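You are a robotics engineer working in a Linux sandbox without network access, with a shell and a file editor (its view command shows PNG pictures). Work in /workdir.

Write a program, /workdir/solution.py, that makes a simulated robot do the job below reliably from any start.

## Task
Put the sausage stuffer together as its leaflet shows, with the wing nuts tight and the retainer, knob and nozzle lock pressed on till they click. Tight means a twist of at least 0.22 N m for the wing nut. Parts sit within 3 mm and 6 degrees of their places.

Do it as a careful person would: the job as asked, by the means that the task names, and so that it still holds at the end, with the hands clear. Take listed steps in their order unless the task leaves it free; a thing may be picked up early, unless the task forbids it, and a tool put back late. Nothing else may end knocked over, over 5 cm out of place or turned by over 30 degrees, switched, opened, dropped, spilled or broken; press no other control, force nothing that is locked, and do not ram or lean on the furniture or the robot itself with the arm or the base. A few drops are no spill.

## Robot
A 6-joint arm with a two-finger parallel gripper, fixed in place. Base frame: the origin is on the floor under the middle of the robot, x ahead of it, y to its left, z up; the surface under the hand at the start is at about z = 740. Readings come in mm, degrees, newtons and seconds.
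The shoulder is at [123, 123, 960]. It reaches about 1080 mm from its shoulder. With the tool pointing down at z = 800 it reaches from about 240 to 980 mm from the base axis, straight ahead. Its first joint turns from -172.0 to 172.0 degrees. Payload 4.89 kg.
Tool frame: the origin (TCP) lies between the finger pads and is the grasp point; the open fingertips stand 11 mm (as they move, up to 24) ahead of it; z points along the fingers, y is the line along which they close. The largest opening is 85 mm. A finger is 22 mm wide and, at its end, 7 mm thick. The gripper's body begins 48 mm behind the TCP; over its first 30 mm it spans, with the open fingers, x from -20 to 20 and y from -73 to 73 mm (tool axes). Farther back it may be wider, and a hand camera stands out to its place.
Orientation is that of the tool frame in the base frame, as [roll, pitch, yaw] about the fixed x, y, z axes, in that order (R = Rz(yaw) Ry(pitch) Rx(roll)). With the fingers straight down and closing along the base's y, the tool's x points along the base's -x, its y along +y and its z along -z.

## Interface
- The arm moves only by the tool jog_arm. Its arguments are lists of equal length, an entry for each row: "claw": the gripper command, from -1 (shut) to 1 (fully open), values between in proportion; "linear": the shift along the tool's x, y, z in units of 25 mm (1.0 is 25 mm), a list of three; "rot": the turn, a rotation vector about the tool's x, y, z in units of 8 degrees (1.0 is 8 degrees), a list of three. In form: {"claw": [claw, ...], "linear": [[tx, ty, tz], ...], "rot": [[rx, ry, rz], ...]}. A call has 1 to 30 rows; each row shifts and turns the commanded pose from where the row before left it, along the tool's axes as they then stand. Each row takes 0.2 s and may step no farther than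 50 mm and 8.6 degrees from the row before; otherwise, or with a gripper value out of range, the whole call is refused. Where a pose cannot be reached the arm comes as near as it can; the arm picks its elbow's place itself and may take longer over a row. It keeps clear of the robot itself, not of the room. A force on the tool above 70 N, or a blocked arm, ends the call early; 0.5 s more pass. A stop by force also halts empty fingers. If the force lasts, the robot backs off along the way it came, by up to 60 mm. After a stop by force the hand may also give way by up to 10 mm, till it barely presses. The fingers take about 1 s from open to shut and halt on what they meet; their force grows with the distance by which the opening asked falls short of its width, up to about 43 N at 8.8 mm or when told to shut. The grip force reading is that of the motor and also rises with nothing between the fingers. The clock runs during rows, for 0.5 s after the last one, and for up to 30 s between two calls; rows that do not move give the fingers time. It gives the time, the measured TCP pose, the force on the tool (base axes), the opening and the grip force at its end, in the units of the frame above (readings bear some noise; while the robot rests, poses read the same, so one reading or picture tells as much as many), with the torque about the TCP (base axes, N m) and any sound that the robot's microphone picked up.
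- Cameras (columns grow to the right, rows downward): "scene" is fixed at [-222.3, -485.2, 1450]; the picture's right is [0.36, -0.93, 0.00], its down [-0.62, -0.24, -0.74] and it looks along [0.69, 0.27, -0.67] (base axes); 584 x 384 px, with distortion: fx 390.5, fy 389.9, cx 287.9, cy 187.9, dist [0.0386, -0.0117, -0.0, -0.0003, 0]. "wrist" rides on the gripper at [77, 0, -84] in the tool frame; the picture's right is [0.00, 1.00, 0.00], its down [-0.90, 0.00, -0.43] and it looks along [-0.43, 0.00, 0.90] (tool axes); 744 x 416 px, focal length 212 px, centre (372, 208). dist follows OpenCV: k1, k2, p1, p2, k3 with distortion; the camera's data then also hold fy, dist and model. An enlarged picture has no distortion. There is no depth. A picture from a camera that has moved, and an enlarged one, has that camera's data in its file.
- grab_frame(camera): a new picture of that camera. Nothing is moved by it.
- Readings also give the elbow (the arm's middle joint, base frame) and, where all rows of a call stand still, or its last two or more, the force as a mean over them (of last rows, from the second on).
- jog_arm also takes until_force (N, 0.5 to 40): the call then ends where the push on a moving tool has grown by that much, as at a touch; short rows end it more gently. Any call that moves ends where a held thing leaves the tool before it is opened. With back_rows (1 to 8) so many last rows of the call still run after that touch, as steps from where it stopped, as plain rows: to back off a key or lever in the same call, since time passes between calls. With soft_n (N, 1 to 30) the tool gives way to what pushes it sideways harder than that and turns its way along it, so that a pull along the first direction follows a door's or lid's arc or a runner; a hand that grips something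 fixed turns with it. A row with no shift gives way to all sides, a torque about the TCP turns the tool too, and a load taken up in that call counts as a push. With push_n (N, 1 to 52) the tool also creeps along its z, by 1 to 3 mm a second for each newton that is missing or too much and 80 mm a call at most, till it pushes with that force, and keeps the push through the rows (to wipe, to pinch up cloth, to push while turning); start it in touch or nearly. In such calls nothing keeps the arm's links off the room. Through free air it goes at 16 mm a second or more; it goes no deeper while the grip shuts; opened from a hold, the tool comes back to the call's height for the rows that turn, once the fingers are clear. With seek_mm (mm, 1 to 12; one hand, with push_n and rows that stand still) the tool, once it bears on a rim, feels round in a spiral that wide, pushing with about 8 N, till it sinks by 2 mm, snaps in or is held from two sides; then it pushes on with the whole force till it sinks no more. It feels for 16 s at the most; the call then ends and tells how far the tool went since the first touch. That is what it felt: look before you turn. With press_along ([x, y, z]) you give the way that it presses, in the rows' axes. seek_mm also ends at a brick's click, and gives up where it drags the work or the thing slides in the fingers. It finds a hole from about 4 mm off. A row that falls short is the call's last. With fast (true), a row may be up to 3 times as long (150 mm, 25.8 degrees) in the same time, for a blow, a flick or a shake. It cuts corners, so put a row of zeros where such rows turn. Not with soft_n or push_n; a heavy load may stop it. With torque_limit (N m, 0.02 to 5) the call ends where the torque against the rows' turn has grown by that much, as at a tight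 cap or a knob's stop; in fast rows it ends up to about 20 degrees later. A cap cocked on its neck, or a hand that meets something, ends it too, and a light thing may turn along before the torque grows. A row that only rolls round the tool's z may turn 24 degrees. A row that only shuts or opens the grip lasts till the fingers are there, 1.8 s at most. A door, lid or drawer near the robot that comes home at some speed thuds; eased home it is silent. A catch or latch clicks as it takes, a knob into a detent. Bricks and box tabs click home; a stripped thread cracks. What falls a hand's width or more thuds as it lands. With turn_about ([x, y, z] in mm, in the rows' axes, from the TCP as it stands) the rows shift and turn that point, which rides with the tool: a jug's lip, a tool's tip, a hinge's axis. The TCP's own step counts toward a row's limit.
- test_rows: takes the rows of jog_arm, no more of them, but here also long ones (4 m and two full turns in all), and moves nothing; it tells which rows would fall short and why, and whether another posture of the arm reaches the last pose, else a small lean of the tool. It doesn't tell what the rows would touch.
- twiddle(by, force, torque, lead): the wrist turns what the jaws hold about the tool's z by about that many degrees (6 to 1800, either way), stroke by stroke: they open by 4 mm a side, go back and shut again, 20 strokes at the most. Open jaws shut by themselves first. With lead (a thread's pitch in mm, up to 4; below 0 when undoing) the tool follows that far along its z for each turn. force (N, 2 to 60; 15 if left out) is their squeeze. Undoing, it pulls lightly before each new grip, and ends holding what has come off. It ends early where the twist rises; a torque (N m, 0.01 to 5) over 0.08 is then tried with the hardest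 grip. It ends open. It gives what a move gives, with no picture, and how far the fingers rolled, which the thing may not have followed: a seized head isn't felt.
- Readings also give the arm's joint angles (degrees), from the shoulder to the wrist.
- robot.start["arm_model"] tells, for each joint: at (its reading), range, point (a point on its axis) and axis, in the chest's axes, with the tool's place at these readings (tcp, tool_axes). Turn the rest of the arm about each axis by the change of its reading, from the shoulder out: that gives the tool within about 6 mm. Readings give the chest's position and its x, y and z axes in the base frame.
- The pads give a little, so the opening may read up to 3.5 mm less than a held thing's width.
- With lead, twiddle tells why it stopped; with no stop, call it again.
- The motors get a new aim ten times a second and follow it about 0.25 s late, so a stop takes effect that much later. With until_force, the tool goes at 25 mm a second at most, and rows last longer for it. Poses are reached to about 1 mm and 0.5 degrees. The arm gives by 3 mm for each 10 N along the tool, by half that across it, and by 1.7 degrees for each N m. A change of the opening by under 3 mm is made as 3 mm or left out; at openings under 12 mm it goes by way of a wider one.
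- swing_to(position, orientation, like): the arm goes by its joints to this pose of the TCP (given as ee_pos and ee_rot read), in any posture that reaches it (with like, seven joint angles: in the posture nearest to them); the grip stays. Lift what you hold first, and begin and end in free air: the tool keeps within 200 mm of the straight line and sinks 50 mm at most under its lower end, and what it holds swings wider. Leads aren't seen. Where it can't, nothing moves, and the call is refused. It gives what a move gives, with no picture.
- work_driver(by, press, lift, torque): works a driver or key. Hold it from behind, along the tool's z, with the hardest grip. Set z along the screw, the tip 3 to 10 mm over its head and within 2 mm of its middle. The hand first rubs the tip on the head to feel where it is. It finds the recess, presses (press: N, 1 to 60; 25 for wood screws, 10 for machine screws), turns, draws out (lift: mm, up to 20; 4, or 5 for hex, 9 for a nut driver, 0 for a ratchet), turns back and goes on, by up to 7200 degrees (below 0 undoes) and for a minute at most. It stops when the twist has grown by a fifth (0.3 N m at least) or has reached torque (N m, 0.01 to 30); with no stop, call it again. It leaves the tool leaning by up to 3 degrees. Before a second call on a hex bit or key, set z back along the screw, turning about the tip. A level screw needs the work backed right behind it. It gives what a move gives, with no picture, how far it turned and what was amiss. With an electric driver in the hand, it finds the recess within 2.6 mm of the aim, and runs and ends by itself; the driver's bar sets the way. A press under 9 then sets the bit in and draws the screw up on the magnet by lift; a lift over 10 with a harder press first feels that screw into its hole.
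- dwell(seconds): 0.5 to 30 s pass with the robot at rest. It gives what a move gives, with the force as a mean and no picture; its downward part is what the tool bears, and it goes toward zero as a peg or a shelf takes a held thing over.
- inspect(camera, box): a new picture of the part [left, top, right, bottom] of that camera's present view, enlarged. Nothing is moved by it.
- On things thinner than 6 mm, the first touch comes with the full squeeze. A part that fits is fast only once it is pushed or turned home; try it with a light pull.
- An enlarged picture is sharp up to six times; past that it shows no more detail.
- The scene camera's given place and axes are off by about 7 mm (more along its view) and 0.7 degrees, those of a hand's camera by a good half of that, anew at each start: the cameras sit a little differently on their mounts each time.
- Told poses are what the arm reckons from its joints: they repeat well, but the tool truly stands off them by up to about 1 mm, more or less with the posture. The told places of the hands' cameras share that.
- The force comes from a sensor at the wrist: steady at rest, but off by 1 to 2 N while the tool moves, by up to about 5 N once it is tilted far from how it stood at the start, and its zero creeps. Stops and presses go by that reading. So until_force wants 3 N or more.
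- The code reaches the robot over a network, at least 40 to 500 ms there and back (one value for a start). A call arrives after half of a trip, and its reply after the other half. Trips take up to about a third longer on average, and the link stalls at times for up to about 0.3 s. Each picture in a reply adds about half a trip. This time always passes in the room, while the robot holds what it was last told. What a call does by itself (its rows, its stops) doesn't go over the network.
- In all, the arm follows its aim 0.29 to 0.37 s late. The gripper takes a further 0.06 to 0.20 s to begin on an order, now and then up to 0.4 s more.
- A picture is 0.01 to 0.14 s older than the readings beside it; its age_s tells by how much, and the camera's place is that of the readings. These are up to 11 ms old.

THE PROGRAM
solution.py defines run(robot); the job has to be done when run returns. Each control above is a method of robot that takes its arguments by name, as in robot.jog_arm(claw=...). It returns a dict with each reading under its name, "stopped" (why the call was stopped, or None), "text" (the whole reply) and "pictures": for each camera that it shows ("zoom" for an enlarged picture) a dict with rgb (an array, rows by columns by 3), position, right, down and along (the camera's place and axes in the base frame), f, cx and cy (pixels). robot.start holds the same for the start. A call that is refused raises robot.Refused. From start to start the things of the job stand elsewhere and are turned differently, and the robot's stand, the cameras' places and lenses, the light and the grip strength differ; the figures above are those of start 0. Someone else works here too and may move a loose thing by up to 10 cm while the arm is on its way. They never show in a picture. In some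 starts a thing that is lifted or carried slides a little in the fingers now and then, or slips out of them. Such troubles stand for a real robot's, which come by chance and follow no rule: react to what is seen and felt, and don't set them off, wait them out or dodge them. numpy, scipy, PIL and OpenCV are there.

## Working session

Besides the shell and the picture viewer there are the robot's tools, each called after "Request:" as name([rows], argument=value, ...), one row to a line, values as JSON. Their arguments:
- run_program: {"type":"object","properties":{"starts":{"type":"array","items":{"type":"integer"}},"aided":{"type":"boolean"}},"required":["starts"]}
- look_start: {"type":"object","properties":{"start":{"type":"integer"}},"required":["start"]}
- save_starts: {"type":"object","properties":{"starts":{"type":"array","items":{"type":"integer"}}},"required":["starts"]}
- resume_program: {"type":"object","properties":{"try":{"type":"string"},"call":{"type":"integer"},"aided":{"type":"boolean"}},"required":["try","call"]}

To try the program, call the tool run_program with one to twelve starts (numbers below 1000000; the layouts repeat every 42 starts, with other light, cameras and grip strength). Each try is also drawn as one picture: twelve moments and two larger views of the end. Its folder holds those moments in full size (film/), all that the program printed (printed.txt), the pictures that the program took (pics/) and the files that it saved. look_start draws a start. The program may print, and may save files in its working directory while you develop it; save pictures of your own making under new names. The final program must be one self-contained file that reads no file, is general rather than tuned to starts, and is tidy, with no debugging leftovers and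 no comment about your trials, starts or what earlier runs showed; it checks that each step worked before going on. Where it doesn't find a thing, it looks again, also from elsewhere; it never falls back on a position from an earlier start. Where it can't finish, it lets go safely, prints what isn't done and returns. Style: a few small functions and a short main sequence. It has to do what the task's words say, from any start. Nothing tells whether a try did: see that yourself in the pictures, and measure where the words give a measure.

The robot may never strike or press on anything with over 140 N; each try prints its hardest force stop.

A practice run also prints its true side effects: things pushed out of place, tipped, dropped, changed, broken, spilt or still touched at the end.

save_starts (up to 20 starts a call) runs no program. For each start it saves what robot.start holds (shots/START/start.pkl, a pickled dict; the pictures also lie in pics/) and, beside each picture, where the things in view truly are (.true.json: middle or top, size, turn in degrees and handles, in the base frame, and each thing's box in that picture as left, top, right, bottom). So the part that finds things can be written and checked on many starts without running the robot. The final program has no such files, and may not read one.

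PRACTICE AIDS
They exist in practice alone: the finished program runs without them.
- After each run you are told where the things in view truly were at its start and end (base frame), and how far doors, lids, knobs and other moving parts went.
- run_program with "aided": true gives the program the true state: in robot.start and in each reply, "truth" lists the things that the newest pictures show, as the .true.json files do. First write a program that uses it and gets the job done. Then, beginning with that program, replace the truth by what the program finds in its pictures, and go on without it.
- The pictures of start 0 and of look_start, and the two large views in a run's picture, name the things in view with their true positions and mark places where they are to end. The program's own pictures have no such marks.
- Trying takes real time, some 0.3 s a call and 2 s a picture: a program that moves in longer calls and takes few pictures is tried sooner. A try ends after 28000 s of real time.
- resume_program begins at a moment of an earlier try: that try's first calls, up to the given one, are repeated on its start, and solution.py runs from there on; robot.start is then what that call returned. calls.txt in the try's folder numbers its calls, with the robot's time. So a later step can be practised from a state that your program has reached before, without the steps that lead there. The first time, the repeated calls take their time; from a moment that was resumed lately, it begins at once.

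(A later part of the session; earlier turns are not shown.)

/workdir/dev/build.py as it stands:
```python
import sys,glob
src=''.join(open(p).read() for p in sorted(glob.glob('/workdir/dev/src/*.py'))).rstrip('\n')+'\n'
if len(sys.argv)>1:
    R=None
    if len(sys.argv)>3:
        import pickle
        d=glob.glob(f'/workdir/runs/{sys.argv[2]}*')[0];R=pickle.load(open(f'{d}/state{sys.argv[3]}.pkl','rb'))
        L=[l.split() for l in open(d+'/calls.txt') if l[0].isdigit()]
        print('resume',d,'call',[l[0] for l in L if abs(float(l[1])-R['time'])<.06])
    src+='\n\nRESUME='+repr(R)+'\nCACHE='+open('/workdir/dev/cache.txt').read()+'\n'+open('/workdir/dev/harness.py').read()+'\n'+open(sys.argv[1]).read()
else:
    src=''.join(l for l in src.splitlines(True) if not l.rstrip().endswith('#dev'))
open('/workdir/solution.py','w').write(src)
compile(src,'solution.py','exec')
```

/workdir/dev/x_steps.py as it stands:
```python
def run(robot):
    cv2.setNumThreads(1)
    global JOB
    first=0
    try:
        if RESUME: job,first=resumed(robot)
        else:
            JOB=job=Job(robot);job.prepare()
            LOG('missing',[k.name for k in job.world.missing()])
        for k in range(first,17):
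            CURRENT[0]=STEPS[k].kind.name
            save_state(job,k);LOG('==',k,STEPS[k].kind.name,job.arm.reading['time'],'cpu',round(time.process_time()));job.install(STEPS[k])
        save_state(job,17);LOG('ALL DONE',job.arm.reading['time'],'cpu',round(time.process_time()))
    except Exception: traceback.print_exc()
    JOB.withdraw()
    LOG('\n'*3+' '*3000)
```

```bash
cd /workdir/dev; cat src/c_arm.py src/e_setup.py; sed -n 186,200p ../runs/033_start22/printed.txt | cut -c1-150
```

```text
# ---------------------------------------------------------------- the arm

class Chain:
    """Kinematics of the arm in its elbow-up posture, with the lengths taken from the arm model."""

    def __init__(self, start):
        model = start["arm_model"]
        points = np.array(model["point"]) + start["chest position"]
        side = np.array(model["axis"][1])
        flat = points - np.outer(points @ side, side)
        self.root, self.offset = points[0], (points[5] - points[0]) @ side
        self.upper, self.fore = norm(flat[3] - flat[1]), norm(flat[4] - flat[3])
        wrist = points[5] + np.array(model["axis"][5]) * ((points[6] - points[5]) @ model["axis"][5])
        self.link = norm(wrist - points[5])
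        self.tool = norm(np.add(model["tcp"], start["chest position"]) - wrist)
        self.limits = np.delete(np.array(model["range"], float), 2, axis=0)

    def joints(self, pose):
        """Joint angles that reach the pose, or None."""
        x_axis, z_axis = pose[:3, 0], pose[:3, 2]
        wrist = pose[:3, 3] - self.tool * z_axis - self.root
        square = wrist[0] ** 2 + wrist[1] ** 2 - self.offset ** 2
        if square < 100 ** 2:
            return None
        base = heading(wrist) - heading([np.sqrt(square), self.offset])
        out, side = turn(base * Z).T[:2]
        link = unit(np.cross(z_axis, side))
        ahead, up = np.sqrt(square) - self.link * link @ out, wrist[2] - self.link * link[2]
        cosine = (ahead ** 2 + up ** 2 - self.upper ** 2 - self.fore ** 2) / (2 * self.upper * self.fore)
        if abs(cosine) > 1:
            return None
        bend = np.arccos(cosine)
        shoulder = heading([up, ahead]) - heading([self.upper + self.fore * cosine, self.fore * np.sin(bend)])
        elbow = np.degrees(bend)
        return np.array([base, shoulder, elbow, shoulder + elbow - heading([link @ out, -link[2]]),
                         90 + heading([z_axis @ np.cross(side, link), -z_axis @ side]),
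                         heading([-link @ x_axis, -np.cross(z_axis, link) @ x_axis])])

    def links(self, joints):
        """The tool's pose, and the places of the shoulder, the elbow and the three wrist joints."""
        base, shoulder, elbow, pitch, yaw, roll = joints
        axes = turn(base * Z)
        elbow_at = self.root + axes @ turn(shoulder * Y) @ (self.upper * Z)
        first = elbow_at + axes @ turn((shoulder + elbow) * Y) @ (self.fore * Z)
        second = first + self.offset * axes[:, 1]
        axes = axes @ turn((shoulder + elbow - pitch) * Y)
        third = second + self.link * axes[:, 0]
        axes = axes @ turn((90 - yaw) * X) @ turn(180 * Y) @ turn(roll * Z)
        return frame(third + self.tool * axes[:, 2], axes), np.array([self.root, elbow_at, first, second, third])


class Arm:
    """Moves the tool through poses.

    `aim` is the pose last commanded, `load` the part held at `hold`, and `clicked` whether something has snapped home.
    """

    def __init__(self, robot):
        self.robot, self.chain, self.claw = robot, Chain(robot.start), 1.0
        self.load, self.hold, self.clicked = None, None, False
        self.note(robot.start)
        self.aim = self.pose

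    def note(self, reading):
        self.reading, self.gap = reading, reading["finger_gap"]
        self.pose = frame(reading["ee_pos"], Rotation.from_euler("xyz", reading["ee_rot"], degrees=True).as_matrix())
        self.joints = np.delete(reading["joint angles"], 2)
        self.clicked |= "snap" in str(reading.get("heard"))
        if self.load:
            self.load.pose = self.pose @ self.hold
            if "left the tool" in (reading["stopped"] or ""):
                self.aim = self.pose
                raise Lost(self.unload(), "slipped out of the fingers")
        return reading

    def unload(self):
        """Take note that the part is held no longer. Returns the part."""
        part, self.load = self.load, None
        part.shape = part.kind.shape
        return part

    @staticmethod
    def steps(start, poses, stride, swing=8.0):
        """Rows (shift, turn) that lead straight from pose to pose."""
        rows = []
        for end in poses:
            shift, rotation = end[:3, 3] - start[:3, 3], twist(inverse(start) @ end)
            count = int(np.ceil(max(norm(shift) / stride, norm(rotation) / swing, 0.1)))
            rows += [((start[:3, :3] @ turn(rotation * i / count)).T @ shift / count, rotation / count)
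                     for i in range(count)]
            start = end
        return rows

    def arguments(self, rows):
        return dict(claw=[self.claw] * len(rows), linear=[(shift / 25).tolist() for shift, _ in rows],
                    rot=[(rotation / 8).tolist() for _, rotation in rows])

    def follow(self, poses, stride=48.0, pause=0, **options):
        """Go through the poses, then stand for `pause` rows. Returns the last reading."""
        rows = self.steps(self.aim, poses, stride) + [(0 * Z, 0 * Z)] * pause
        for first in range(0, len(rows), 30):
            self.note(self.robot.jog_arm(**self.arguments(rows[first:first + 30]), **options))
            if self.reading["stopped"]:
                break
        self.aim = poses[-1] if poses else self.aim
        miss = inverse(self.aim) @ self.pose
        if self.reading["stopped"] or norm(miss[:3, 3]) > 3 or norm(twist(miss)) > 1.5:
            self.aim = self.pose
        return self.reading

    def shift(self, offset, **options):
        """Move by the offset from where the tool really is."""
        self.aim = frame(self.pose[:3, 3], self.aim[:3, :3])
        return self.follow([frame(offset) @ self.aim], **options)

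    def settle(self, place, point=0 * Z):
        """Bring a point that rides with the tool as near to the place as the arm's small steps allow."""
        for tolerance in (0.3, 0.4, 0.5, 0.6):
            miss = place - carry(self.pose, point)
            if norm(miss * [1, 1, 0.7]) > tolerance:
                self.shift(miss, pause=2)

    def roll(self, angle, swing=23.0, **options):
        """Turn the tool about its own z."""
        self.aim = self.aim @ spin(angle)
        self.note(self.robot.jog_arm(**self.arguments(self.steps(np.eye(4), [spin(angle / 2), spin(angle)], 1, swing)), **options))
        self.aim = self.pose if self.reading["stopped"] else frame(self.pose[:3, 3], self.aim[:3, :3])
        return self.reading

    def can_follow(self, poses):
        """Whether the robot itself sees no bar to going through the poses."""
        keep = np.unique(np.linspace(0, len(poses) - 1, min(len(poses), 30)).round().astype(int))
        rows = self.steps(self.aim, [poses[i] for i in keep], 1e4, 360)
        return "would fall short" not in self.robot.test_rows(**self.arguments(rows))

    def sweep(self, start, end):
        """Poses on the way from start to end with all joints turning evenly."""
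        a, b = self.chain.joints(start), self.chain.joints(end)
        count = int(np.ceil(max(norm(end[:3, 3] - start[:3, 3]) / 40, np.abs(b - a).max() / 7, 1)))
        while True:
            poses = [self.chain.links(a + (b - a) * (i + 1) / count)[0] for i in range(count)]
            if len(self.steps(start, poses, 48)) == count:
                return poses
            count += 1

    def open_to(self, *gaps):
        """Bring the fingers to each of these openings in turn."""
        claws, still = np.clip(np.array(gaps) / 42.6 - 1, -1, 1).tolist(), [[0, 0, 0]] * len(gaps)
        self.claw = claws[-1]
        return self.note(self.robot.jog_arm(claw=claws, linear=still, rot=still))

    def grip(self, width):
        """Shut on a thing of this width, in small steps so as not to flick it away."""
        return self.open_to(*[gap for gap in width + np.array([6.5, 3, -0.5, -4]) if gap > 12], width - 10)

# ---------------------------------------------------------------- looking

def tool_axes(toward, tilt=0.0):
    """Fingers down with the camera facing the heading `toward`, then swung that way by `tilt`."""
    return turn(toward * Z) @ turn((180 - tilt) * Y)


def viewpoint(target, toward, pitch, distance, tilt=None):
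    """Tool pose whose camera sees the target along the heading `toward`, `pitch` away from straight down."""
    axes = tool_axes(toward, pitch - 15 if tilt is None else tilt)
    return frame(target - distance * tool_axes(toward, pitch)[:, 2] - axes @ CAMERA_MOUNT[:3, 3], axes)


class Eye:
    """The hand camera."""

    def __init__(self, arm):
        self.arm, self.mount = arm, CAMERA_MOUNT
        picture = arm.robot.grab_frame(camera="wrist")["pictures"]["wrist"]
        self.f, self.size = picture["f"], np.array(picture["rgb"].shape[1::-1])

    def shoot(self, target, radius, blockers=()):
        """A picture that is enlarged to hold a ball of this radius round the target."""
        local = carry(inverse(self.arm.pose @ self.mount), target)
        zoom = np.clip(self.size[1] / 2 / (self.f * radius * norm(local) / local[2] ** 2), 1.05, 6)
        half = self.size / 2 / zoom
        middle = np.clip(self.size / 2 + self.f * local[:2] / local[2], half, self.size - half)
        reply = self.arm.robot.inspect(camera="wrist", box=np.r_[middle - half, middle + half].tolist())
        SPY(self, reply)  #dev
        blockers = [(finger_shape(self.arm.gap), self.arm.pose), *blockers]
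        return View(reply["pictures"]["zoom"], self.arm.pose, self.mount, blockers, norm(local))

    def calibrate(self, base, views):
        """Find the base's pose and the camera's seat on the hand together. Returns the base's pose."""
        drift, spread = np.zeros(12), (20, 20, 2, 0.02, 0.02, 10, 10, 10, 10, 1, 1, 1)
        for reach in (None, 4, 3, 2, 2, 1.5, 1.5, 1.5):
            rows = [edge_equations(view, BASE, base, view.visible(BASE, base), reach) if reach else
                    shift_equations(view, BASE, base) for view in views]
            change = solve(np.vstack(rows), drift, spread)
            base, self.mount, drift = nudged(base, change, BASE.centre), nudged(self.mount, change[6:]), drift + change
            for view in views:
                view.pose = view.tool @ self.mount
        return base


def red_plate(view):
    """Rough pose of the base from the largest red patch of its size, or None."""
    red, green, blue = np.moveaxis(view.fine / 256 + 4, 2, 0)
    mask = ((red > 1.65 * green) & (red > 1.65 * blue) & (green < 1.35 * blue)).astype("u1")
    mask = cv2.morphologyEx(mask, cv2.MORPH_CLOSE, np.ones((7, 7), "u1"))
    mask = cv2.morphologyEx(mask, cv2.MORPH_OPEN, np.ones((9, 9), "u1"))
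    outlines = cv2.findContours(mask, cv2.RETR_EXTERNAL, cv2.CHAIN_APPROX_NONE)[0]
    for outline in sorted(outlines, key=cv2.contourArea, reverse=True):
        corners = cv2.boxPoints(cv2.minAreaRect(view.on_level(outline[:, 0], PLATE_TOP - 3)[:, :2].astype("f4")))
        short, long = sorted([corners[1] - corners[0], corners[2] - corners[1]], key=norm)
        if 130 < norm(short) < 200 and 195 < norm(long) < 270:
            middle = corners.mean(0)
            back = heading(short * np.sign(short @ middle))
            return frame([*middle, PLATE_TOP], turn((back - 90) * Z)) @ frame(25 * Y)
    return None

  #72 locate wing nut 0.81 moved [ 0.1 -0.7  0.9] tilt 88.8 at [ 315.  -189.7    3.2] TRUE-est [-0.3 -0.  -0.4] tilt 90/89
  plan False 1.6 w 20.4 tilt 1 origin in tool [  0.   -10.2   19.23]
  #73 confirm wing nut 0.72 moved [-0.8 -1.3  2.8] tilt 90.5 at [ 316.5 -189.3    5.5] TRUE-est [ 0.5  1.3 -2.4] tilt 90/90
  at pick -3.9 [-0.36  0.01 -2.43] [-0.1, 0.5, 2.8] 20.8 36.8
  #74 watch [0.84 0.78] [-0.2  0.2 -0.3 -0.2 -0.  -0.4] gap 20.8 37.1 TRUE-est [-1.1 -0.2  0.4] tilt 90/89
     slid 0.5 [-0.1  0.  -0.5] -1.1
  #75 watch [0.86 0.8 ] [ 0.9 -0.1 -1.2  2.7 -0.   0.1] gap 20.8 36.4 TRUE-est [-1.1  0.6  0.2] tilt 90/89
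     slid 0.1 [ 0.6  0.  -0.7] -0.7
  #76 watch [0.84 0.75] [ 1.1  0.1 -1.4  1.2 -0.  -0.5] gap 20.8 36.2 TRUE-est [-0.4  0.3  0.3] tilt 90/89
     slid 0.1 [ 0.7  0.  -0.9] -0.4
  lower -0.1 at [263.9 -50.5   2.6] off [-0.12  0.17] [-0.1, -0.2, 0.5] True 20.8 None
  #77 locate wing nut 0.80 moved [ 0.1  0.4 -0. ] tilt 91.0 at [263.4 -50.5   3. ] TRUE-est [-1.2 -0.2  0.2] tilt 90/91
  result False [ 201.37  -50.55 -168.96] 91.1
  #78 locate wing nut 0.85 moved [-0.2  0.5  0.8] tilt 90.2 at [263.4 -51.    3.5] TRUE-est [-0.9 -0.7 -0.4] tilt 90/90
  plan False 10.1 w 38 tilt 60 origin in tool [ 0.33  0.   31.46]
```

```bash
cd /workdir; for r in runs/033_* runs/030_* runs/027_*; do echo -n "$r: "; sed -n '/== 5 barrel/,/== 6 /p' $r/printed.txt | grep -E "lower" | awk '{printf "%s ", $2}'; echo; done; echo; for k in 0 1 2 4 6 7 8 9 12 13 14 15 16; do echo -n "step $k: "; for r in runs/033_* runs/030_*; do sed -n "/== $k /,/== $((k+1)) /p" $r/printed.txt | grep -cE "  lower" | tr '\n' ' '; done; echo; done; grep -h "ALL DONE" runs/033_*/printed.txt
```

```text
runs/033_start20: -0.5 
runs/033_start21: 5.8 -0.5 
runs/033_start22: -0.6 
runs/033_start23: 11.7 11.7 -0.4 
runs/033_start24: 
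runs/033_start25: 8.9 8.5 9.1 10.0 10.0 10.2 8.5 8.4 8.8 9.6 11.1 10.1 11.1 9.9 11.0 10.0 8.5 12.3 -0.7 
runs/033_start26: 6.3 8.7 9.2 6.0 -0.5 
runs/033_start27: -0.1 
runs/033_start28: -0.9 
runs/033_start29: 
runs/030_start10: 6.6 6.5 9.7 9.2 0.2 
runs/030_start12: -0.9 
runs/030_start15: 8.8 8.8 8.7 8.5 9.6 -0.6 
runs/030_start17: 8.6 8.4 9.4 11.5 6.2 -0.8 
runs/030_start18: 12.3 12.0 12.7 -0.6 
runs/030_start2: -0.4 
runs/030_start4: 9.3 8.6 8.5 -0.4 
runs/030_start6: -0.6 
runs/030_start7: 5.9 8.6 -0.8 
runs/030_start9: 9.2 -0.3 
runs/027_start1: 6.8 9.1 9.7 -0.1 
runs/027_start10: 
runs/027_start11: 6.5 -0.5 
runs/027_start13: 12.2 -0.7 
runs/027_start17: 
runs/027_start2: 11.1 8.6 11.2 11.0 10.9 1.7 
runs/027_start3: -0.5 
runs/027_start4: 6.4 6.7 9.1 9.0 -0.5 
runs/027_start8: 25.1 9.2 9.4 8.9 6.5 -0.1 
runs/027_start9: 

step 0: 1 1 1 1 2 1 1 1 6 1 4 1 1 2 1 1 0 1 1 1 
step 1: 1 1 1 1 1 1 0 1 1 1 1 1 1 1 1 1 1 1 0 1 
step 2: 1 1 1 1 1 1 1 1 1 1 1 1 1 1 1 1 1 1 1 1 
step 4: 1 4 1 1 0 1 4 2 1 0 1 1 1 1 1 1 1 5 1 4 
step 6: 1 1 1 4 0 1 1 1 1 0 4 1 1 1 1 1 4 1 1 1 
step 7: 1 1 1 1 0 1 1 1 1 0 1 1 1 1 1 1 1 1 1 2 
step 8: 1 1 1 1 0 1 1 1 1 0 1 1 1 1 1 2 1 1 1 1 
step 9: 1 1 1 2 0 1 1 1 1 0 1 1 1 1 1 1 4 1 1 4 
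step 12: 1 1 1 1 0 1 1 1 1 0 1 0 1 1 2 1 1 1 1 1 
step 13: 1 1 1 1 0 1 1 5 1 0 1 0 5 2 4 1 1 5 1 1 
step 14: 1 1 1 2 0 1 1 1 1 0 1 0 3 1 1 2 272 1 2 1 
step 15: 1 1 1 1 0 1 5 1 1 0 1 0 2 1 1 1 0 1 1 1 
step 16: 1 1 1 5 0 1 4 5 23 0 1 0 6 2 1 1 0 1 1 5 
ALL DONE 2492.6 cpu 160
ALL DONE 2330.0 cpu 128
ALL DONE 2111.6 cpu 150
ALL DONE 3159.7 cpu 203
ALL DONE 2851.1 cpu 150
ALL DONE 2622.5 cpu 151
ALL DONE 2711.7 cpu 163
ALL DONE 2785.2 cpu 144
```

```bash
cd /workdir/dev; cp -r src src_034; python3 names.py; python3 build.py x_steps.py; cat sm.py
```

```text
undefined JOB in run
no such attribute: set()
# summary of runs: sm.py 025 [starts...]  (-v: also results)
import sys,glob,re
import numpy as np
args=[a for a in sys.argv[2:] if a[0]!='-']
for d in sorted(glob.glob(f'/workdir/runs/{sys.argv[1]}_start*'),key=lambda d:int(d.split('start')[1])):
    if args and d.split('start')[1] not in args: continue
    print('#####',d.split('/')[-1]);cur='';pecks=0;line=''
    L=open(d+'/printed.txt').read().splitlines()
    been=[]
    for l in L:
        if '!! MOVED' in l:
            a,b=[np.array(x.split(),float) for x in re.findall(r'\[(.*?)\]',l)[:2]];rep=any(np.linalg.norm(b-o)<4 for o in been) or 'washer' in l and b[2]>900 or 'nut' in l and b[2]>900;been+=[a,b]
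            if rep: continue
        if l.startswith('=='):
            w=l.split();line+=f"{'('+str(pecks)+')' if pecks>1 else ''} {w[1]}@{float(w[-3]):.0f}";cur=l;pecks=0;continue
        show=False
        if l.startswith('  lower') and 'True' in l: pecks+=1
        if l.startswith(('Trying','ALL','  !!','Not ','Traceback')) or re.match(r'\S*(Error|Trouble|Refused|Lost)',l): show=True
        m=re.search(r'slid ([\d.]+)',l);t=re.search(r'TRUE-est \[(.*?)\]',l)
        if t and np.linalg.norm(np.array(t.group(1).split(),float))>2.2: show=True
        if m and float(m.group(1))>(2.5 if prev.startswith('  at pick') else 1): show=True
        r=re.match(r'  result \[.*\] (\S+) (\S+)',l)
        if r and (float(r.group(1))>1.6 or float(r.group(2))>2): show=True
        if show:
            if cur: print(cur[:30]);cur=''
            print(re.sub(r' +',' ',l)[:170])
        prev=l
    print(line)
```

Request:
run_program(starts=[42,46,47,54,56,58,61,66,68,71], aided=true)

```text
start 42: the program ran to its end; ended at 2503 s after 1962 calls; force stops 0; side effects: none; picture: runs/034_start42/film.png
truly, at the start (base frame, mm): outlet cup middle [748.0, -74.0, 774.0], turned -136.0 degrees; gasket middle [785.0, 117.0, 760.0], turned -136.0 degrees; plunger middle [827.0, -154.0, 839.0], turned -136.0 degrees; piston seal middle [724.0, 58.0, 761.0], turned -136.0 degrees; barrel middle [885.0, -28.0, 810.0], turned -135.0 degrees; cross head middle [838.0, 32.0, 756.0], turned 37.0 degrees; guide bush middle [363.0, -566.0, 760.0], turned -63.0 degrees; washer middle [367.0, -282.0, 759.0], turned -137.0 degrees; washer middle [316.0, -330.0, 759.0], turned -137.0 degrees; steel nozzle middle [168.0, -470.0, 752.0], turned 50.0 degrees; wide nozzle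 middle [445.0, -457.0, 792.0], turned 70.0 degrees; thin nozzle middle [396.0, -359.0, 782.0], turned -142.0 degrees; retainer disc middle [679.0, 14.0, 755.0], turned -120.0 degrees; wing nut middle [553.0, -442.0, 758.0], turned -94.0 degrees; wing nut middle [363.0, -425.0, 758.0], turned 49.0 degrees; palm knob middle [493.0, -496.0, 768.0], turned 31.0 degrees
truly, at the end (base frame, mm): outlet cup middle [619.0, -266.0, 779.0], turned -135.0 degrees; plunger middle [629.0, -276.0, 881.0], turned -145.0 degrees; barrel middle [629.0, -275.0, 852.0], turned -36.0 degrees; cross head middle [629.0, -276.0, 918.0], turned 45.0 degrees; guide bush middle [629.0, -276.0, 925.0], turned -72.0 degrees; washer middle [672.0, -232.0, 926.0], turned -150.0 degrees; washer middle [584.0, -320.0, 926.0], turned -127.0 degrees; steel nozzle middle [566.0, -214.0, 770.0], turned 52.0 degrees; wide nozzle middle [635.0, -166.0, 797.0], turned 89.0 degrees; thin nozzle middle [519.0, -282.0, 787.0], turned -116.0 degrees; wing nut middle [585.0, -319.0, 938.0], turned -128.0 degrees; wing nut middle [673.0, -231.0, 938.0], turned -162.0 degrees; palm knob middle [629.0, -276.0, 975.0], turned 35.0 degrees; nozzle lock middle [597.0, -244.0, 795.0], turned -135.0 degrees; stuffer base middle [611.0, -258.0, 841.0], turned -135.0 degrees; nozzle board middle [387.0, -435.0, 753.0], turned -137.0 degrees

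start 46: the program ran to its end; ended at 2211 s after 1531 calls; force stops 0; side effects: none; picture: runs/034_start46/film.png
truly, at the start (base frame, mm): outlet cup middle [707.0, -120.0, 774.0], turned -135.0 degrees; gasket middle [742.0, 71.0, 760.0], turned -135.0 degrees; plunger middle [786.0, -200.0, 839.0], turned -135.0 degrees; piston seal middle [682.0, 11.0, 761.0], turned -135.0 degrees; barrel middle [908.0, -74.0, 810.0], turned -137.0 degrees; cross head middle [824.0, -94.0, 756.0], turned 134.0 degrees; guide bush middle [362.0, -578.0, 760.0], turned -73.0 degrees; washer middle [322.0, -313.0, 759.0], turned -134.0 degrees; washer middle [273.0, -363.0, 759.0], turned -134.0 degrees; steel nozzle middle [169.0, -450.0, 760.0], turned -35.0 degrees; wide nozzle middle [298.0, -675.0, 752.0], turned -58.0 degrees; thin nozzle middle [395.0, -384.0, 782.0], turned -57.0 degrees; retainer disc middle [594.0, 7.0, 752.0], turned 152.0 degrees; wing nut middle [423.0, -451.0, 758.0], turned 108.0 degrees; wing nut middle [231.0, -553.0, 748.0], turned -159.0 degrees; palm knob middle [507.0, -462.0, 768.0], turned 81.0 degrees
truly, at the end (base frame, mm): outlet cup middle [583.0, -300.0, 779.0], turned -134.0 degrees; plunger middle [593.0, -310.0, 881.0], turned -140.0 degrees; barrel middle [593.0, -310.0, 852.0], turned -42.0 degrees; cross head middle [594.0, -310.0, 918.0], turned 45.0 degrees; guide bush middle [593.0, -310.0, 925.0], turned -68.0 degrees; washer middle [638.0, -267.0, 926.0], turned -155.0 degrees; washer middle [550.0, -354.0, 926.0], turned -154.0 degrees; steel nozzle middle [530.0, -248.0, 770.0], turned -133.0 degrees; wide nozzle middle [599.0, -201.0, 797.0], turned 25.0 degrees; thin nozzle middle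 [484.0, -317.0, 787.0], turned 92.0 degrees; wing nut middle [637.0, -267.0, 938.0], turned 95.0 degrees; wing nut middle [549.0, -354.0, 938.0], turned 158.0 degrees; palm knob middle [593.0, -310.0, 975.0], turned 78.0 degrees; nozzle lock middle [560.0, -278.0, 795.0], turned -135.0 degrees; stuffer base middle [576.0, -293.0, 841.0], turned -135.0 degrees; nozzle board middle [349.0, -465.0, 753.0], turned -134.0 degrees

start 47: the program ran to its end; ended at 2788 s after 2024 calls; force stops 0; side effects: none; picture: runs/034_start47/film.png
truly, at the start (base frame, mm): outlet cup middle [857.0, -161.0, 774.0], turned -137.0 degrees; gasket middle [899.0, 28.0, 760.0], turned -137.0 degrees; plunger middle [910.0, -224.0, 839.0], turned 46.0 degrees; piston seal middle [837.0, -29.0, 761.0], turned -137.0 degrees; barrel middle [999.0, -138.0, 810.0], turned -77.0 degrees; cross head middle [978.0, -17.0, 756.0], turned 51.0 degrees; guide bush middle [585.0, -637.0, 760.0], turned 169.0 degrees; washer middle [470.0, -399.0, 759.0], turned -135.0 degrees; washer middle [420.0, -448.0, 759.0], turned -135.0 degrees; steel nozzle middle [275.0, -602.0, 752.0], turned -167.0 degrees; wide nozzle middle [512.0, -672.0, 792.0], turned -113.0 degrees; thin nozzle middle [388.0, -707.0, 750.0], turned -52.0 degrees; retainer disc middle [742.0, -68.0, 755.0], turned -74.0 degrees; wing nut middle [652.0, -564.0, 758.0], turned 65.0 degrees; wing nut middle [389.0, -485.0, 758.0], turned 159.0 degrees; palm knob middle [508.0, -450.0, 768.0], turned -13.0 degrees
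truly, at the end (base frame, mm): outlet cup middle [725.0, -371.0, 779.0], turned -136.0 degrees; plunger middle [735.0, -382.0, 881.0], turned 46.0 degrees; barrel middle [735.0, -382.0, 852.0], turned 23.0 degrees; cross head middle [735.0, -381.0, 918.0], turned 45.0 degrees; guide bush middle [735.0, -381.0, 925.0], turned 179.0 degrees; washer middle [779.0, -337.0, 926.0], turned -153.0 degrees; washer middle [691.0, -425.0, 926.0], turned -131.0 degrees; steel nozzle middle [674.0, -318.0, 771.0], turned -132.0 degrees; wide nozzle middle [512.0, -672.0, 792.0], turned -113.0 degrees; thin nozzle middle [388.0, -707.0, 750.0], turned -52.0 degrees; wing nut middle [691.0, -425.0, 938.0], turned 97.0 degrees; wing nut middle [779.0, -337.0, 938.0], turned 125.0 degrees; palm knob middle [735.0, -382.0, 975.0], turned -5.0 degrees; nozzle lock middle [704.0, -349.0, 795.0], turned 44.0 degrees; stuffer base middle [717.0, -363.0, 841.0], turned -135.0 degrees; stuffer leaflet middle [908.0, -522.0, 873.0], turned -136.0 degrees

start 54: the program ran to its end; ended at 2371 s after 1788 calls; force stops 0; side effects: none; picture: runs/034_start54/film.png
truly, at the start (base frame, mm): outlet cup middle [672.0, -155.0, 774.0], turned -135.0 degrees; gasket middle [706.0, 36.0, 760.0], turned -135.0 degrees; plunger middle [892.0, -89.0, 839.0], turned 70.0 degrees; piston seal middle [646.0, -24.0, 761.0], turned -135.0 degrees; barrel middle [793.0, -149.0, 810.0], turned -35.0 degrees; cross head middle [834.0, -15.0, 755.0], turned 39.0 degrees; guide bush middle [197.0, -444.0, 760.0], turned -59.0 degrees; washer middle [293.0, -363.0, 759.0], turned -135.0 degrees; washer middle [243.0, -413.0, 759.0], turned -135.0 degrees; steel nozzle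 middle [118.0, -494.0, 759.0], turned 94.0 degrees; wide nozzle middle [342.0, -579.0, 792.0], turned 46.0 degrees; thin nozzle middle [379.0, -416.0, 782.0], turned 133.0 degrees; retainer disc middle [588.0, -82.0, 755.0], turned -135.0 degrees; wing nut middle [314.0, -390.0, 758.0], turned -135.0 degrees; wing nut middle [329.0, -646.0, 758.0], turned 70.0 degrees; palm knob middle [339.0, -457.0, 768.0], turned -24.0 degrees
truly, at the end (base frame, mm): outlet cup middle [548.0, -335.0, 779.0], turned -135.0 degrees; plunger middle [558.0, -346.0, 881.0], turned 77.0 degrees; barrel middle [558.0, -345.0, 852.0], turned 74.0 degrees; cross head middle [558.0, -346.0, 918.0], turned 45.0 degrees; guide bush middle [558.0, -346.0, 925.0], turned -62.0 degrees; washer middle [602.0, -303.0, 926.0], turned -123.0 degrees; washer middle [514.0, -390.0, 926.0], turned -152.0 degrees; steel nozzle middle [495.0, -283.0, 771.0], turned -135.0 degrees; wide nozzle middle [564.0, -237.0, 797.0], turned -15.0 degrees; thin nozzle middle [449.0, -352.0, 787.0], turned -108.0 degrees; wing nut middle [514.0, -390.0, 938.0], turned -145.0 degrees; wing nut middle [602.0, -302.0, 938.0], turned 33.0 degrees; palm knob middle [558.0, -346.0, 975.0], turned -31.0 degrees; nozzle lock middle [526.0, -313.0, 795.0], turned -135.0 degrees; stuffer base middle [540.0, -328.0, 841.0], turned -135.0 degrees; stuffer leaflet middle [710.0, -498.0, 873.0], turned -135.0 degrees

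start 56: the program ran to its end; ended at 2553 s after 1877 calls; force stops 0; side effects: none; picture: runs/034_start56/film.png
truly, at the start (base frame, mm): outlet cup middle [718.0, -97.0, 774.0], turned -132.0 degrees; gasket middle [742.0, 96.0, 760.0], turned -132.0 degrees; plunger middle [801.0, -171.0, 839.0], turned -132.0 degrees; piston seal middle [685.0, 33.0, 761.0], turned -132.0 degrees; barrel middle [912.0, -83.0, 810.0], turned 104.0 degrees; cross head middle [793.0, -3.0, 756.0], turned -132.0 degrees; guide bush middle [344.0, -464.0, 760.0], turned -50.0 degrees; washer middle [320.0, -335.0, 759.0], turned -137.0 degrees; washer middle [269.0, -383.0, 759.0], turned -137.0 degrees; steel nozzle middle [234.0, -534.0, 761.0], turned 65.0 degrees; wide nozzle middle [399.0, -553.0, 792.0], turned -82.0 degrees; thin nozzle middle [331.0, -391.0, 782.0], turned 139.0 degrees; retainer disc middle [630.0, -28.0, 755.0], turned -132.0 degrees; wing nut middle [491.0, -464.0, 758.0], turned -38.0 degrees; wing nut middle [284.0, -435.0, 758.0], turned -99.0 degrees; palm knob middle [444.0, -415.0, 768.0], turned 142.0 degrees
truly, at the end (base frame, mm): outlet cup middle [583.0, -301.0, 779.0], turned -135.0 degrees; plunger middle [593.0, -310.0, 881.0], turned -123.0 degrees; barrel middle [593.0, -311.0, 852.0], turned 60.0 degrees; cross head middle [594.0, -310.0, 918.0], turned -135.0 degrees; guide bush middle [594.0, -310.0, 925.0], turned -75.0 degrees; washer middle [637.0, -267.0, 926.0], turned -140.0 degrees; washer middle [549.0, -355.0, 926.0], turned -133.0 degrees; steel nozzle middle [531.0, -248.0, 770.0], turned -136.0 degrees; wide nozzle middle [600.0, -201.0, 797.0], turned -130.0 degrees; thin nozzle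 middle [484.0, -317.0, 787.0], turned -123.0 degrees; wing nut middle [637.0, -267.0, 938.0], turned -97.0 degrees; wing nut middle [549.0, -354.0, 938.0], turned -81.0 degrees; palm knob middle [593.0, -310.0, 975.0], turned 132.0 degrees; nozzle lock middle [561.0, -278.0, 795.0], turned -135.0 degrees; stuffer base middle [576.0, -293.0, 841.0], turned -135.0 degrees; stuffer leaflet middle [763.0, -455.0, 873.0], turned -136.0 degrees

start 58: the program ran to its end; ended at 2457 s after 1641 calls; force stops 0; side effects: none; picture: runs/034_start58/film.png
truly, at the start (base frame, mm): outlet cup middle [707.0, -49.0, 774.0], turned -135.0 degrees; gasket middle [742.0, 142.0, 760.0], turned -135.0 degrees; plunger middle [786.0, -129.0, 839.0], turned -135.0 degrees; piston seal middle [682.0, 82.0, 761.0], turned -135.0 degrees; barrel middle [890.0, 10.0, 810.0], turned 47.0 degrees; cross head middle [788.0, 39.0, 756.0], turned -135.0 degrees; guide bush middle [329.0, -545.0, 760.0], turned -30.0 degrees; washer middle [328.0, -257.0, 759.0], turned -135.0 degrees; washer middle [279.0, -307.0, 759.0], turned -135.0 degrees; steel nozzle middle [158.0, -419.0, 757.0], turned -52.0 degrees; wide nozzle middle [369.0, -414.0, 792.0], turned 63.0 degrees; thin nozzle middle [485.0, -446.0, 782.0], turned 54.0 degrees; retainer disc middle [558.0, 13.0, 753.0], turned -63.0 degrees; wing nut middle [400.0, -301.0, 758.0], turned -40.0 degrees; wing nut middle [265.0, -380.0, 758.0], turned -35.0 degrees; palm knob middle [438.0, -367.0, 768.0], turned -135.0 degrees
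truly, at the end (base frame, mm): outlet cup middle [583.0, -230.0, 779.0], turned -135.0 degrees; plunger middle [593.0, -240.0, 881.0], turned -132.0 degrees; barrel middle [593.0, -240.0, 852.0], turned -59.0 degrees; cross head middle [593.0, -240.0, 918.0], turned -136.0 degrees; guide bush middle [593.0, -240.0, 925.0], turned -41.0 degrees; washer middle [637.0, -196.0, 926.0], turned -140.0 degrees; washer middle [550.0, -283.0, 926.0], turned -140.0 degrees; steel nozzle middle [530.0, -178.0, 770.0], turned -135.0 degrees; wide nozzle middle [599.0, -130.0, 797.0], turned 83.0 degrees; thin nozzle middle [483.0, -246.0, 787.0], turned 77.0 degrees; wing nut middle [637.0, -196.0, 938.0], turned -175.0 degrees; wing nut middle [549.0, -284.0, 938.0], turned -128.0 degrees; palm knob middle [593.0, -240.0, 975.0], turned -144.0 degrees; nozzle lock middle [560.0, -208.0, 795.0], turned -134.0 degrees; stuffer base middle [575.0, -222.0, 841.0], turned -135.0 degrees; stuffer leaflet middle [745.0, -392.0, 873.0], turned -135.0 degrees

start 61: the program ran to its end; ended at 1314 s after 943 calls; force stops 0; side effects: stuffer outlet on the floor; picture: runs/034_start61/film.png
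truly, at the start (base frame, mm): outlet cup middle [752.0, -141.0, 774.0], turned -133.0 degrees; gasket middle [780.0, 52.0, 760.0], turned -133.0 degrees; plunger middle [954.0, -106.0, 839.0], turned 54.0 degrees; piston seal middle [722.0, -11.0, 761.0], turned -133.0 degrees; barrel middle [871.0, -194.0, 810.0], turned -37.0 degrees; cross head middle [843.0, -27.0, 756.0], turned -134.0 degrees; guide bush middle [411.0, -547.0, 760.0], turned 3.0 degrees; washer middle [363.0, -364.0, 759.0], turned -135.0 degrees; washer middle [314.0, -413.0, 759.0], turned -135.0 degrees; steel nozzle middle [208.0, -559.0, 751.0], turned 23.0 degrees; wide nozzle middle [322.0, -616.0, 792.0], turned -49.0 degrees; thin nozzle middle [507.0, -582.0, 782.0], turned -7.0 degrees; retainer disc middle [617.0, -63.0, 755.0], turned 46.0 degrees; wing nut middle [435.0, -345.0, 750.0], turned -51.0 degrees; wing nut middle [349.0, -501.0, 758.0], turned 9.0 degrees; palm knob middle [565.0, -475.0, 759.0], turned -108.0 degrees
truly, at the end (base frame, mm): gasket middle [780.0, 52.0, 760.0], turned -133.0 degrees; plunger middle [954.0, -106.0, 839.0], turned 54.0 degrees; piston seal middle [722.0, -11.0, 761.0], turned -133.0 degrees; barrel middle [871.0, -194.0, 810.0], turned -37.0 degrees; cross head middle [843.0, -27.0, 756.0], turned -134.0 degrees; guide bush middle [411.0, -547.0, 760.0], turned 3.0 degrees; washer middle [363.0, -364.0, 759.0], turned -135.0 degrees; washer middle [314.0, -413.0, 759.0], turned -135.0 degrees; steel nozzle middle [208.0, -559.0, 751.0], turned 23.0 degrees; wide nozzle middle [322.0, -616.0, 792.0], turned -49.0 degrees; thin nozzle middle [507.0, -582.0, 782.0], turned -7.0 degrees; retainer disc middle [617.0, -63.0, 755.0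], turned 46.0 degrees; wing nut middle [435.0, -345.0, 750.0], turned -51.0 degrees; wing nut middle [417.0, -482.0, 758.0], turned 34.0 degrees; palm knob middle [565.0, -475.0, 759.0], turned -108.0 degrees; nozzle lock middle [399.0, -682.0, 758.0], turned 26.0 degrees

start 66: the program ran to its end; ended at 2653 s after 1990 calls; force stops 0; side effects: none; picture: runs/034_start66/film.png
truly, at the start (base frame, mm): outlet cup middle [678.0, -118.0, 774.0], turned 54.0 degrees; gasket middle [706.0, 36.0, 760.0], turned -135.0 degrees; plunger middle [747.0, -217.0, 839.0], turned 35.0 degrees; piston seal middle [646.0, -24.0, 761.0], turned -135.0 degrees; barrel middle [870.0, -141.0, 810.0], turned -141.0 degrees; cross head middle [793.0, -6.0, 756.0], turned -126.0 degrees; guide bush middle [325.0, -528.0, 760.0], turned 75.0 degrees; washer middle [293.0, -364.0, 759.0], turned -135.0 degrees; washer middle [243.0, -413.0, 759.0], turned -135.0 degrees; steel nozzle middle [399.0, -561.0, 762.0], turned 153.0 degrees; wide nozzle middle [312.0, -633.0, 792.0], turned -40.0 degrees; thin nozzle middle [498.0, -522.0, 782.0], turned -27.0 degrees; retainer disc middle [554.0, -58.0, 755.0], turned 35.0 degrees; wing nut middle [432.0, -426.0, 748.0], turned -27.0 degrees; wing nut middle [149.0, -550.0, 749.0], turned 179.0 degrees; palm knob middle [370.0, -485.0, 768.0], turned -44.0 degrees
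truly, at the end (base frame, mm): outlet cup middle [547.0, -336.0, 779.0], turned -135.0 degrees; plunger middle [558.0, -346.0, 881.0], turned 38.0 degrees; barrel middle [557.0, -346.0, 852.0], turned -171.0 degrees; cross head middle [557.0, -346.0, 918.0], turned -135.0 degrees; guide bush middle [558.0, -347.0, 925.0], turned 62.0 degrees; washer middle [601.0, -302.0, 926.0], turned -129.0 degrees; washer middle [514.0, -390.0, 926.0], turned -156.0 degrees; steel nozzle middle [496.0, -283.0, 771.0], turned -134.0 degrees; wide nozzle middle [564.0, -237.0, 797.0], turned -78.0 degrees; thin nozzle middle [448.0, -352.0, 787.0], turned -100.0 degrees; wing nut middle [602.0, -302.0, 938.0], turned -157.0 degrees; wing nut middle [514.0, -390.0, 938.0], turned 142.0 degrees; palm knob middle [558.0, -346.0, 975.0], turned -50.0 degrees; nozzle lock middle [526.0, -313.0, 795.0], turned -135.0 degrees; stuffer base middle [540.0, -328.0, 841.0], turned -135.0 degrees; stuffer leaflet middle [713.0, -499.0, 873.0], turned -135.0 degrees

start 68: the program ran to its end; ended at 2933 s after 1768 calls; force stops 0; side effects: none; picture: runs/034_start68/film.png
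truly, at the start (base frame, mm): outlet cup middle [742.0, -226.0, 774.0], turned -135.0 degrees; gasket middle [777.0, -35.0, 760.0], turned -135.0 degrees; plunger middle [957.0, -207.0, 839.0], turned 95.0 degrees; piston seal middle [717.0, -95.0, 761.0], turned -135.0 degrees; barrel middle [848.0, -222.0, 810.0], turned -16.0 degrees; cross head middle [823.0, -137.0, 756.0], turned -135.0 degrees; guide bush middle [398.0, -774.0, 760.0], turned 82.0 degrees; washer middle [363.0, -434.0, 759.0], turned -135.0 degrees; washer middle [314.0, -484.0, 759.0], turned -135.0 degrees; steel nozzle middle [280.0, -538.0, 761.0], turned -144.0 degrees; wide nozzle middle [360.0, -679.0, 792.0], turned 6.0 degrees; thin nozzle middle [532.0, -624.0, 782.0], turned 130.0 degrees; retainer disc middle [659.0, -153.0, 755.0], turned -135.0 degrees; wing nut middle [407.0, -380.0, 747.0], turned 122.0 degrees; wing nut middle [379.0, -621.0, 758.0], turned -70.0 degrees; palm knob middle [459.0, -585.0, 768.0], turned 59.0 degrees
truly, at the end (base frame, mm): outlet cup middle [618.0, -406.0, 779.0], turned -134.0 degrees; plunger middle [628.0, -416.0, 881.0], turned 19.0 degrees; barrel middle [628.0, -416.0, 852.0], turned -51.0 degrees; cross head middle [629.0, -417.0, 918.0], turned -135.0 degrees; guide bush middle [629.0, -416.0, 925.0], turned 73.0 degrees; washer middle [672.0, -373.0, 926.0], turned -134.0 degrees; washer middle [585.0, -461.0, 926.0], turned -127.0 degrees; steel nozzle middle [565.0, -354.0, 770.0], turned -134.0 degrees; wide nozzle middle [635.0, -308.0, 797.0], turned -55.0 degrees; thin nozzle middle [519.0, -423.0, 787.0], turned -119.0 degrees; wing nut middle [672.0, -373.0, 938.0], turned 142.0 degrees; wing nut middle [585.0,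 -460.0, 938.0], turned -158.0 degrees; palm knob middle [628.0, -416.0, 975.0], turned 70.0 degrees; nozzle lock middle [595.0, -384.0, 795.0], turned -137.0 degrees; stuffer base middle [611.0, -399.0, 841.0], turned -135.0 degrees; nozzle board middle [388.0, -586.0, 753.0], turned -135.0 degrees

start 71: the program ran to its end; ended at 1454 s after 1044 calls; force stops 0; side effects: none; picture: runs/034_start71/film.png
truly, at the start (base frame, mm): outlet cup middle [995.0, -131.0, 774.0], turned 45.0 degrees; gasket middle [818.0, 14.0, 760.0], turned -135.0 degrees; plunger middle [851.0, -213.0, 839.0], turned 12.0 degrees; piston seal middle [758.0, -46.0, 761.0], turned -135.0 degrees; barrel middle [929.0, -190.0, 810.0], turned -135.0 degrees; cross head middle [862.0, -63.0, 756.0], turned 40.0 degrees; guide bush middle [513.0, -643.0, 760.0], turned 148.0 degrees; washer middle [385.0, -401.0, 759.0], turned -137.0 degrees; washer middle [334.0, -449.0, 759.0], turned -137.0 degrees; steel nozzle middle [281.0, -503.0, 761.0], turned -45.0 degrees; wide nozzle middle [307.0, -613.0, 792.0], turned -49.0 degrees; thin nozzle middle [518.0, -495.0, 782.0], turned -80.0 degrees; retainer disc middle [686.0, -67.0, 755.0], turned 161.0 degrees; wing nut middle [384.0, -342.0, 757.0], turned 163.0 degrees; wing nut middle [342.0, -538.0, 758.0], turned 136.0 degrees; palm knob middle [557.0, -547.0, 768.0], turned -84.0 degrees
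truly, at the end (base frame, mm): outlet cup middle [654.0, -371.0, 779.0], turned -134.0 degrees; plunger middle [664.0, -380.0, 881.0], turned 5.0 degrees; barrel middle [664.0, -380.0, 852.0], turned -52.0 degrees; cross head middle [654.0, -302.0, 761.0], turned -3.0 degrees; guide bush middle [513.0, -643.0, 760.0], turned 148.0 degrees; washer middle [385.0, -401.0, 759.0], turned -137.0 degrees; washer middle [334.0, -449.0, 759.0], turned -137.0 degrees; steel nozzle middle [281.0, -503.0, 761.0], turned -45.0 degrees; wide nozzle middle [307.0, -613.0, 792.0], turned -49.0 degrees; thin nozzle middle [518.0, -495.0, 782.0], turned -80.0 degrees; wing nut middle [384.0, -342.0, 757.0], turned 163.0 degrees; wing nut middle [342.0, -538.0, 758.0], turned 136.0 degrees; palm knob middle [557.0, -547.0, 768.0], turned -84.0 degrees; nozzle lock middle [442.0, -704.0, 758.0], turned -113.0 degrees
```

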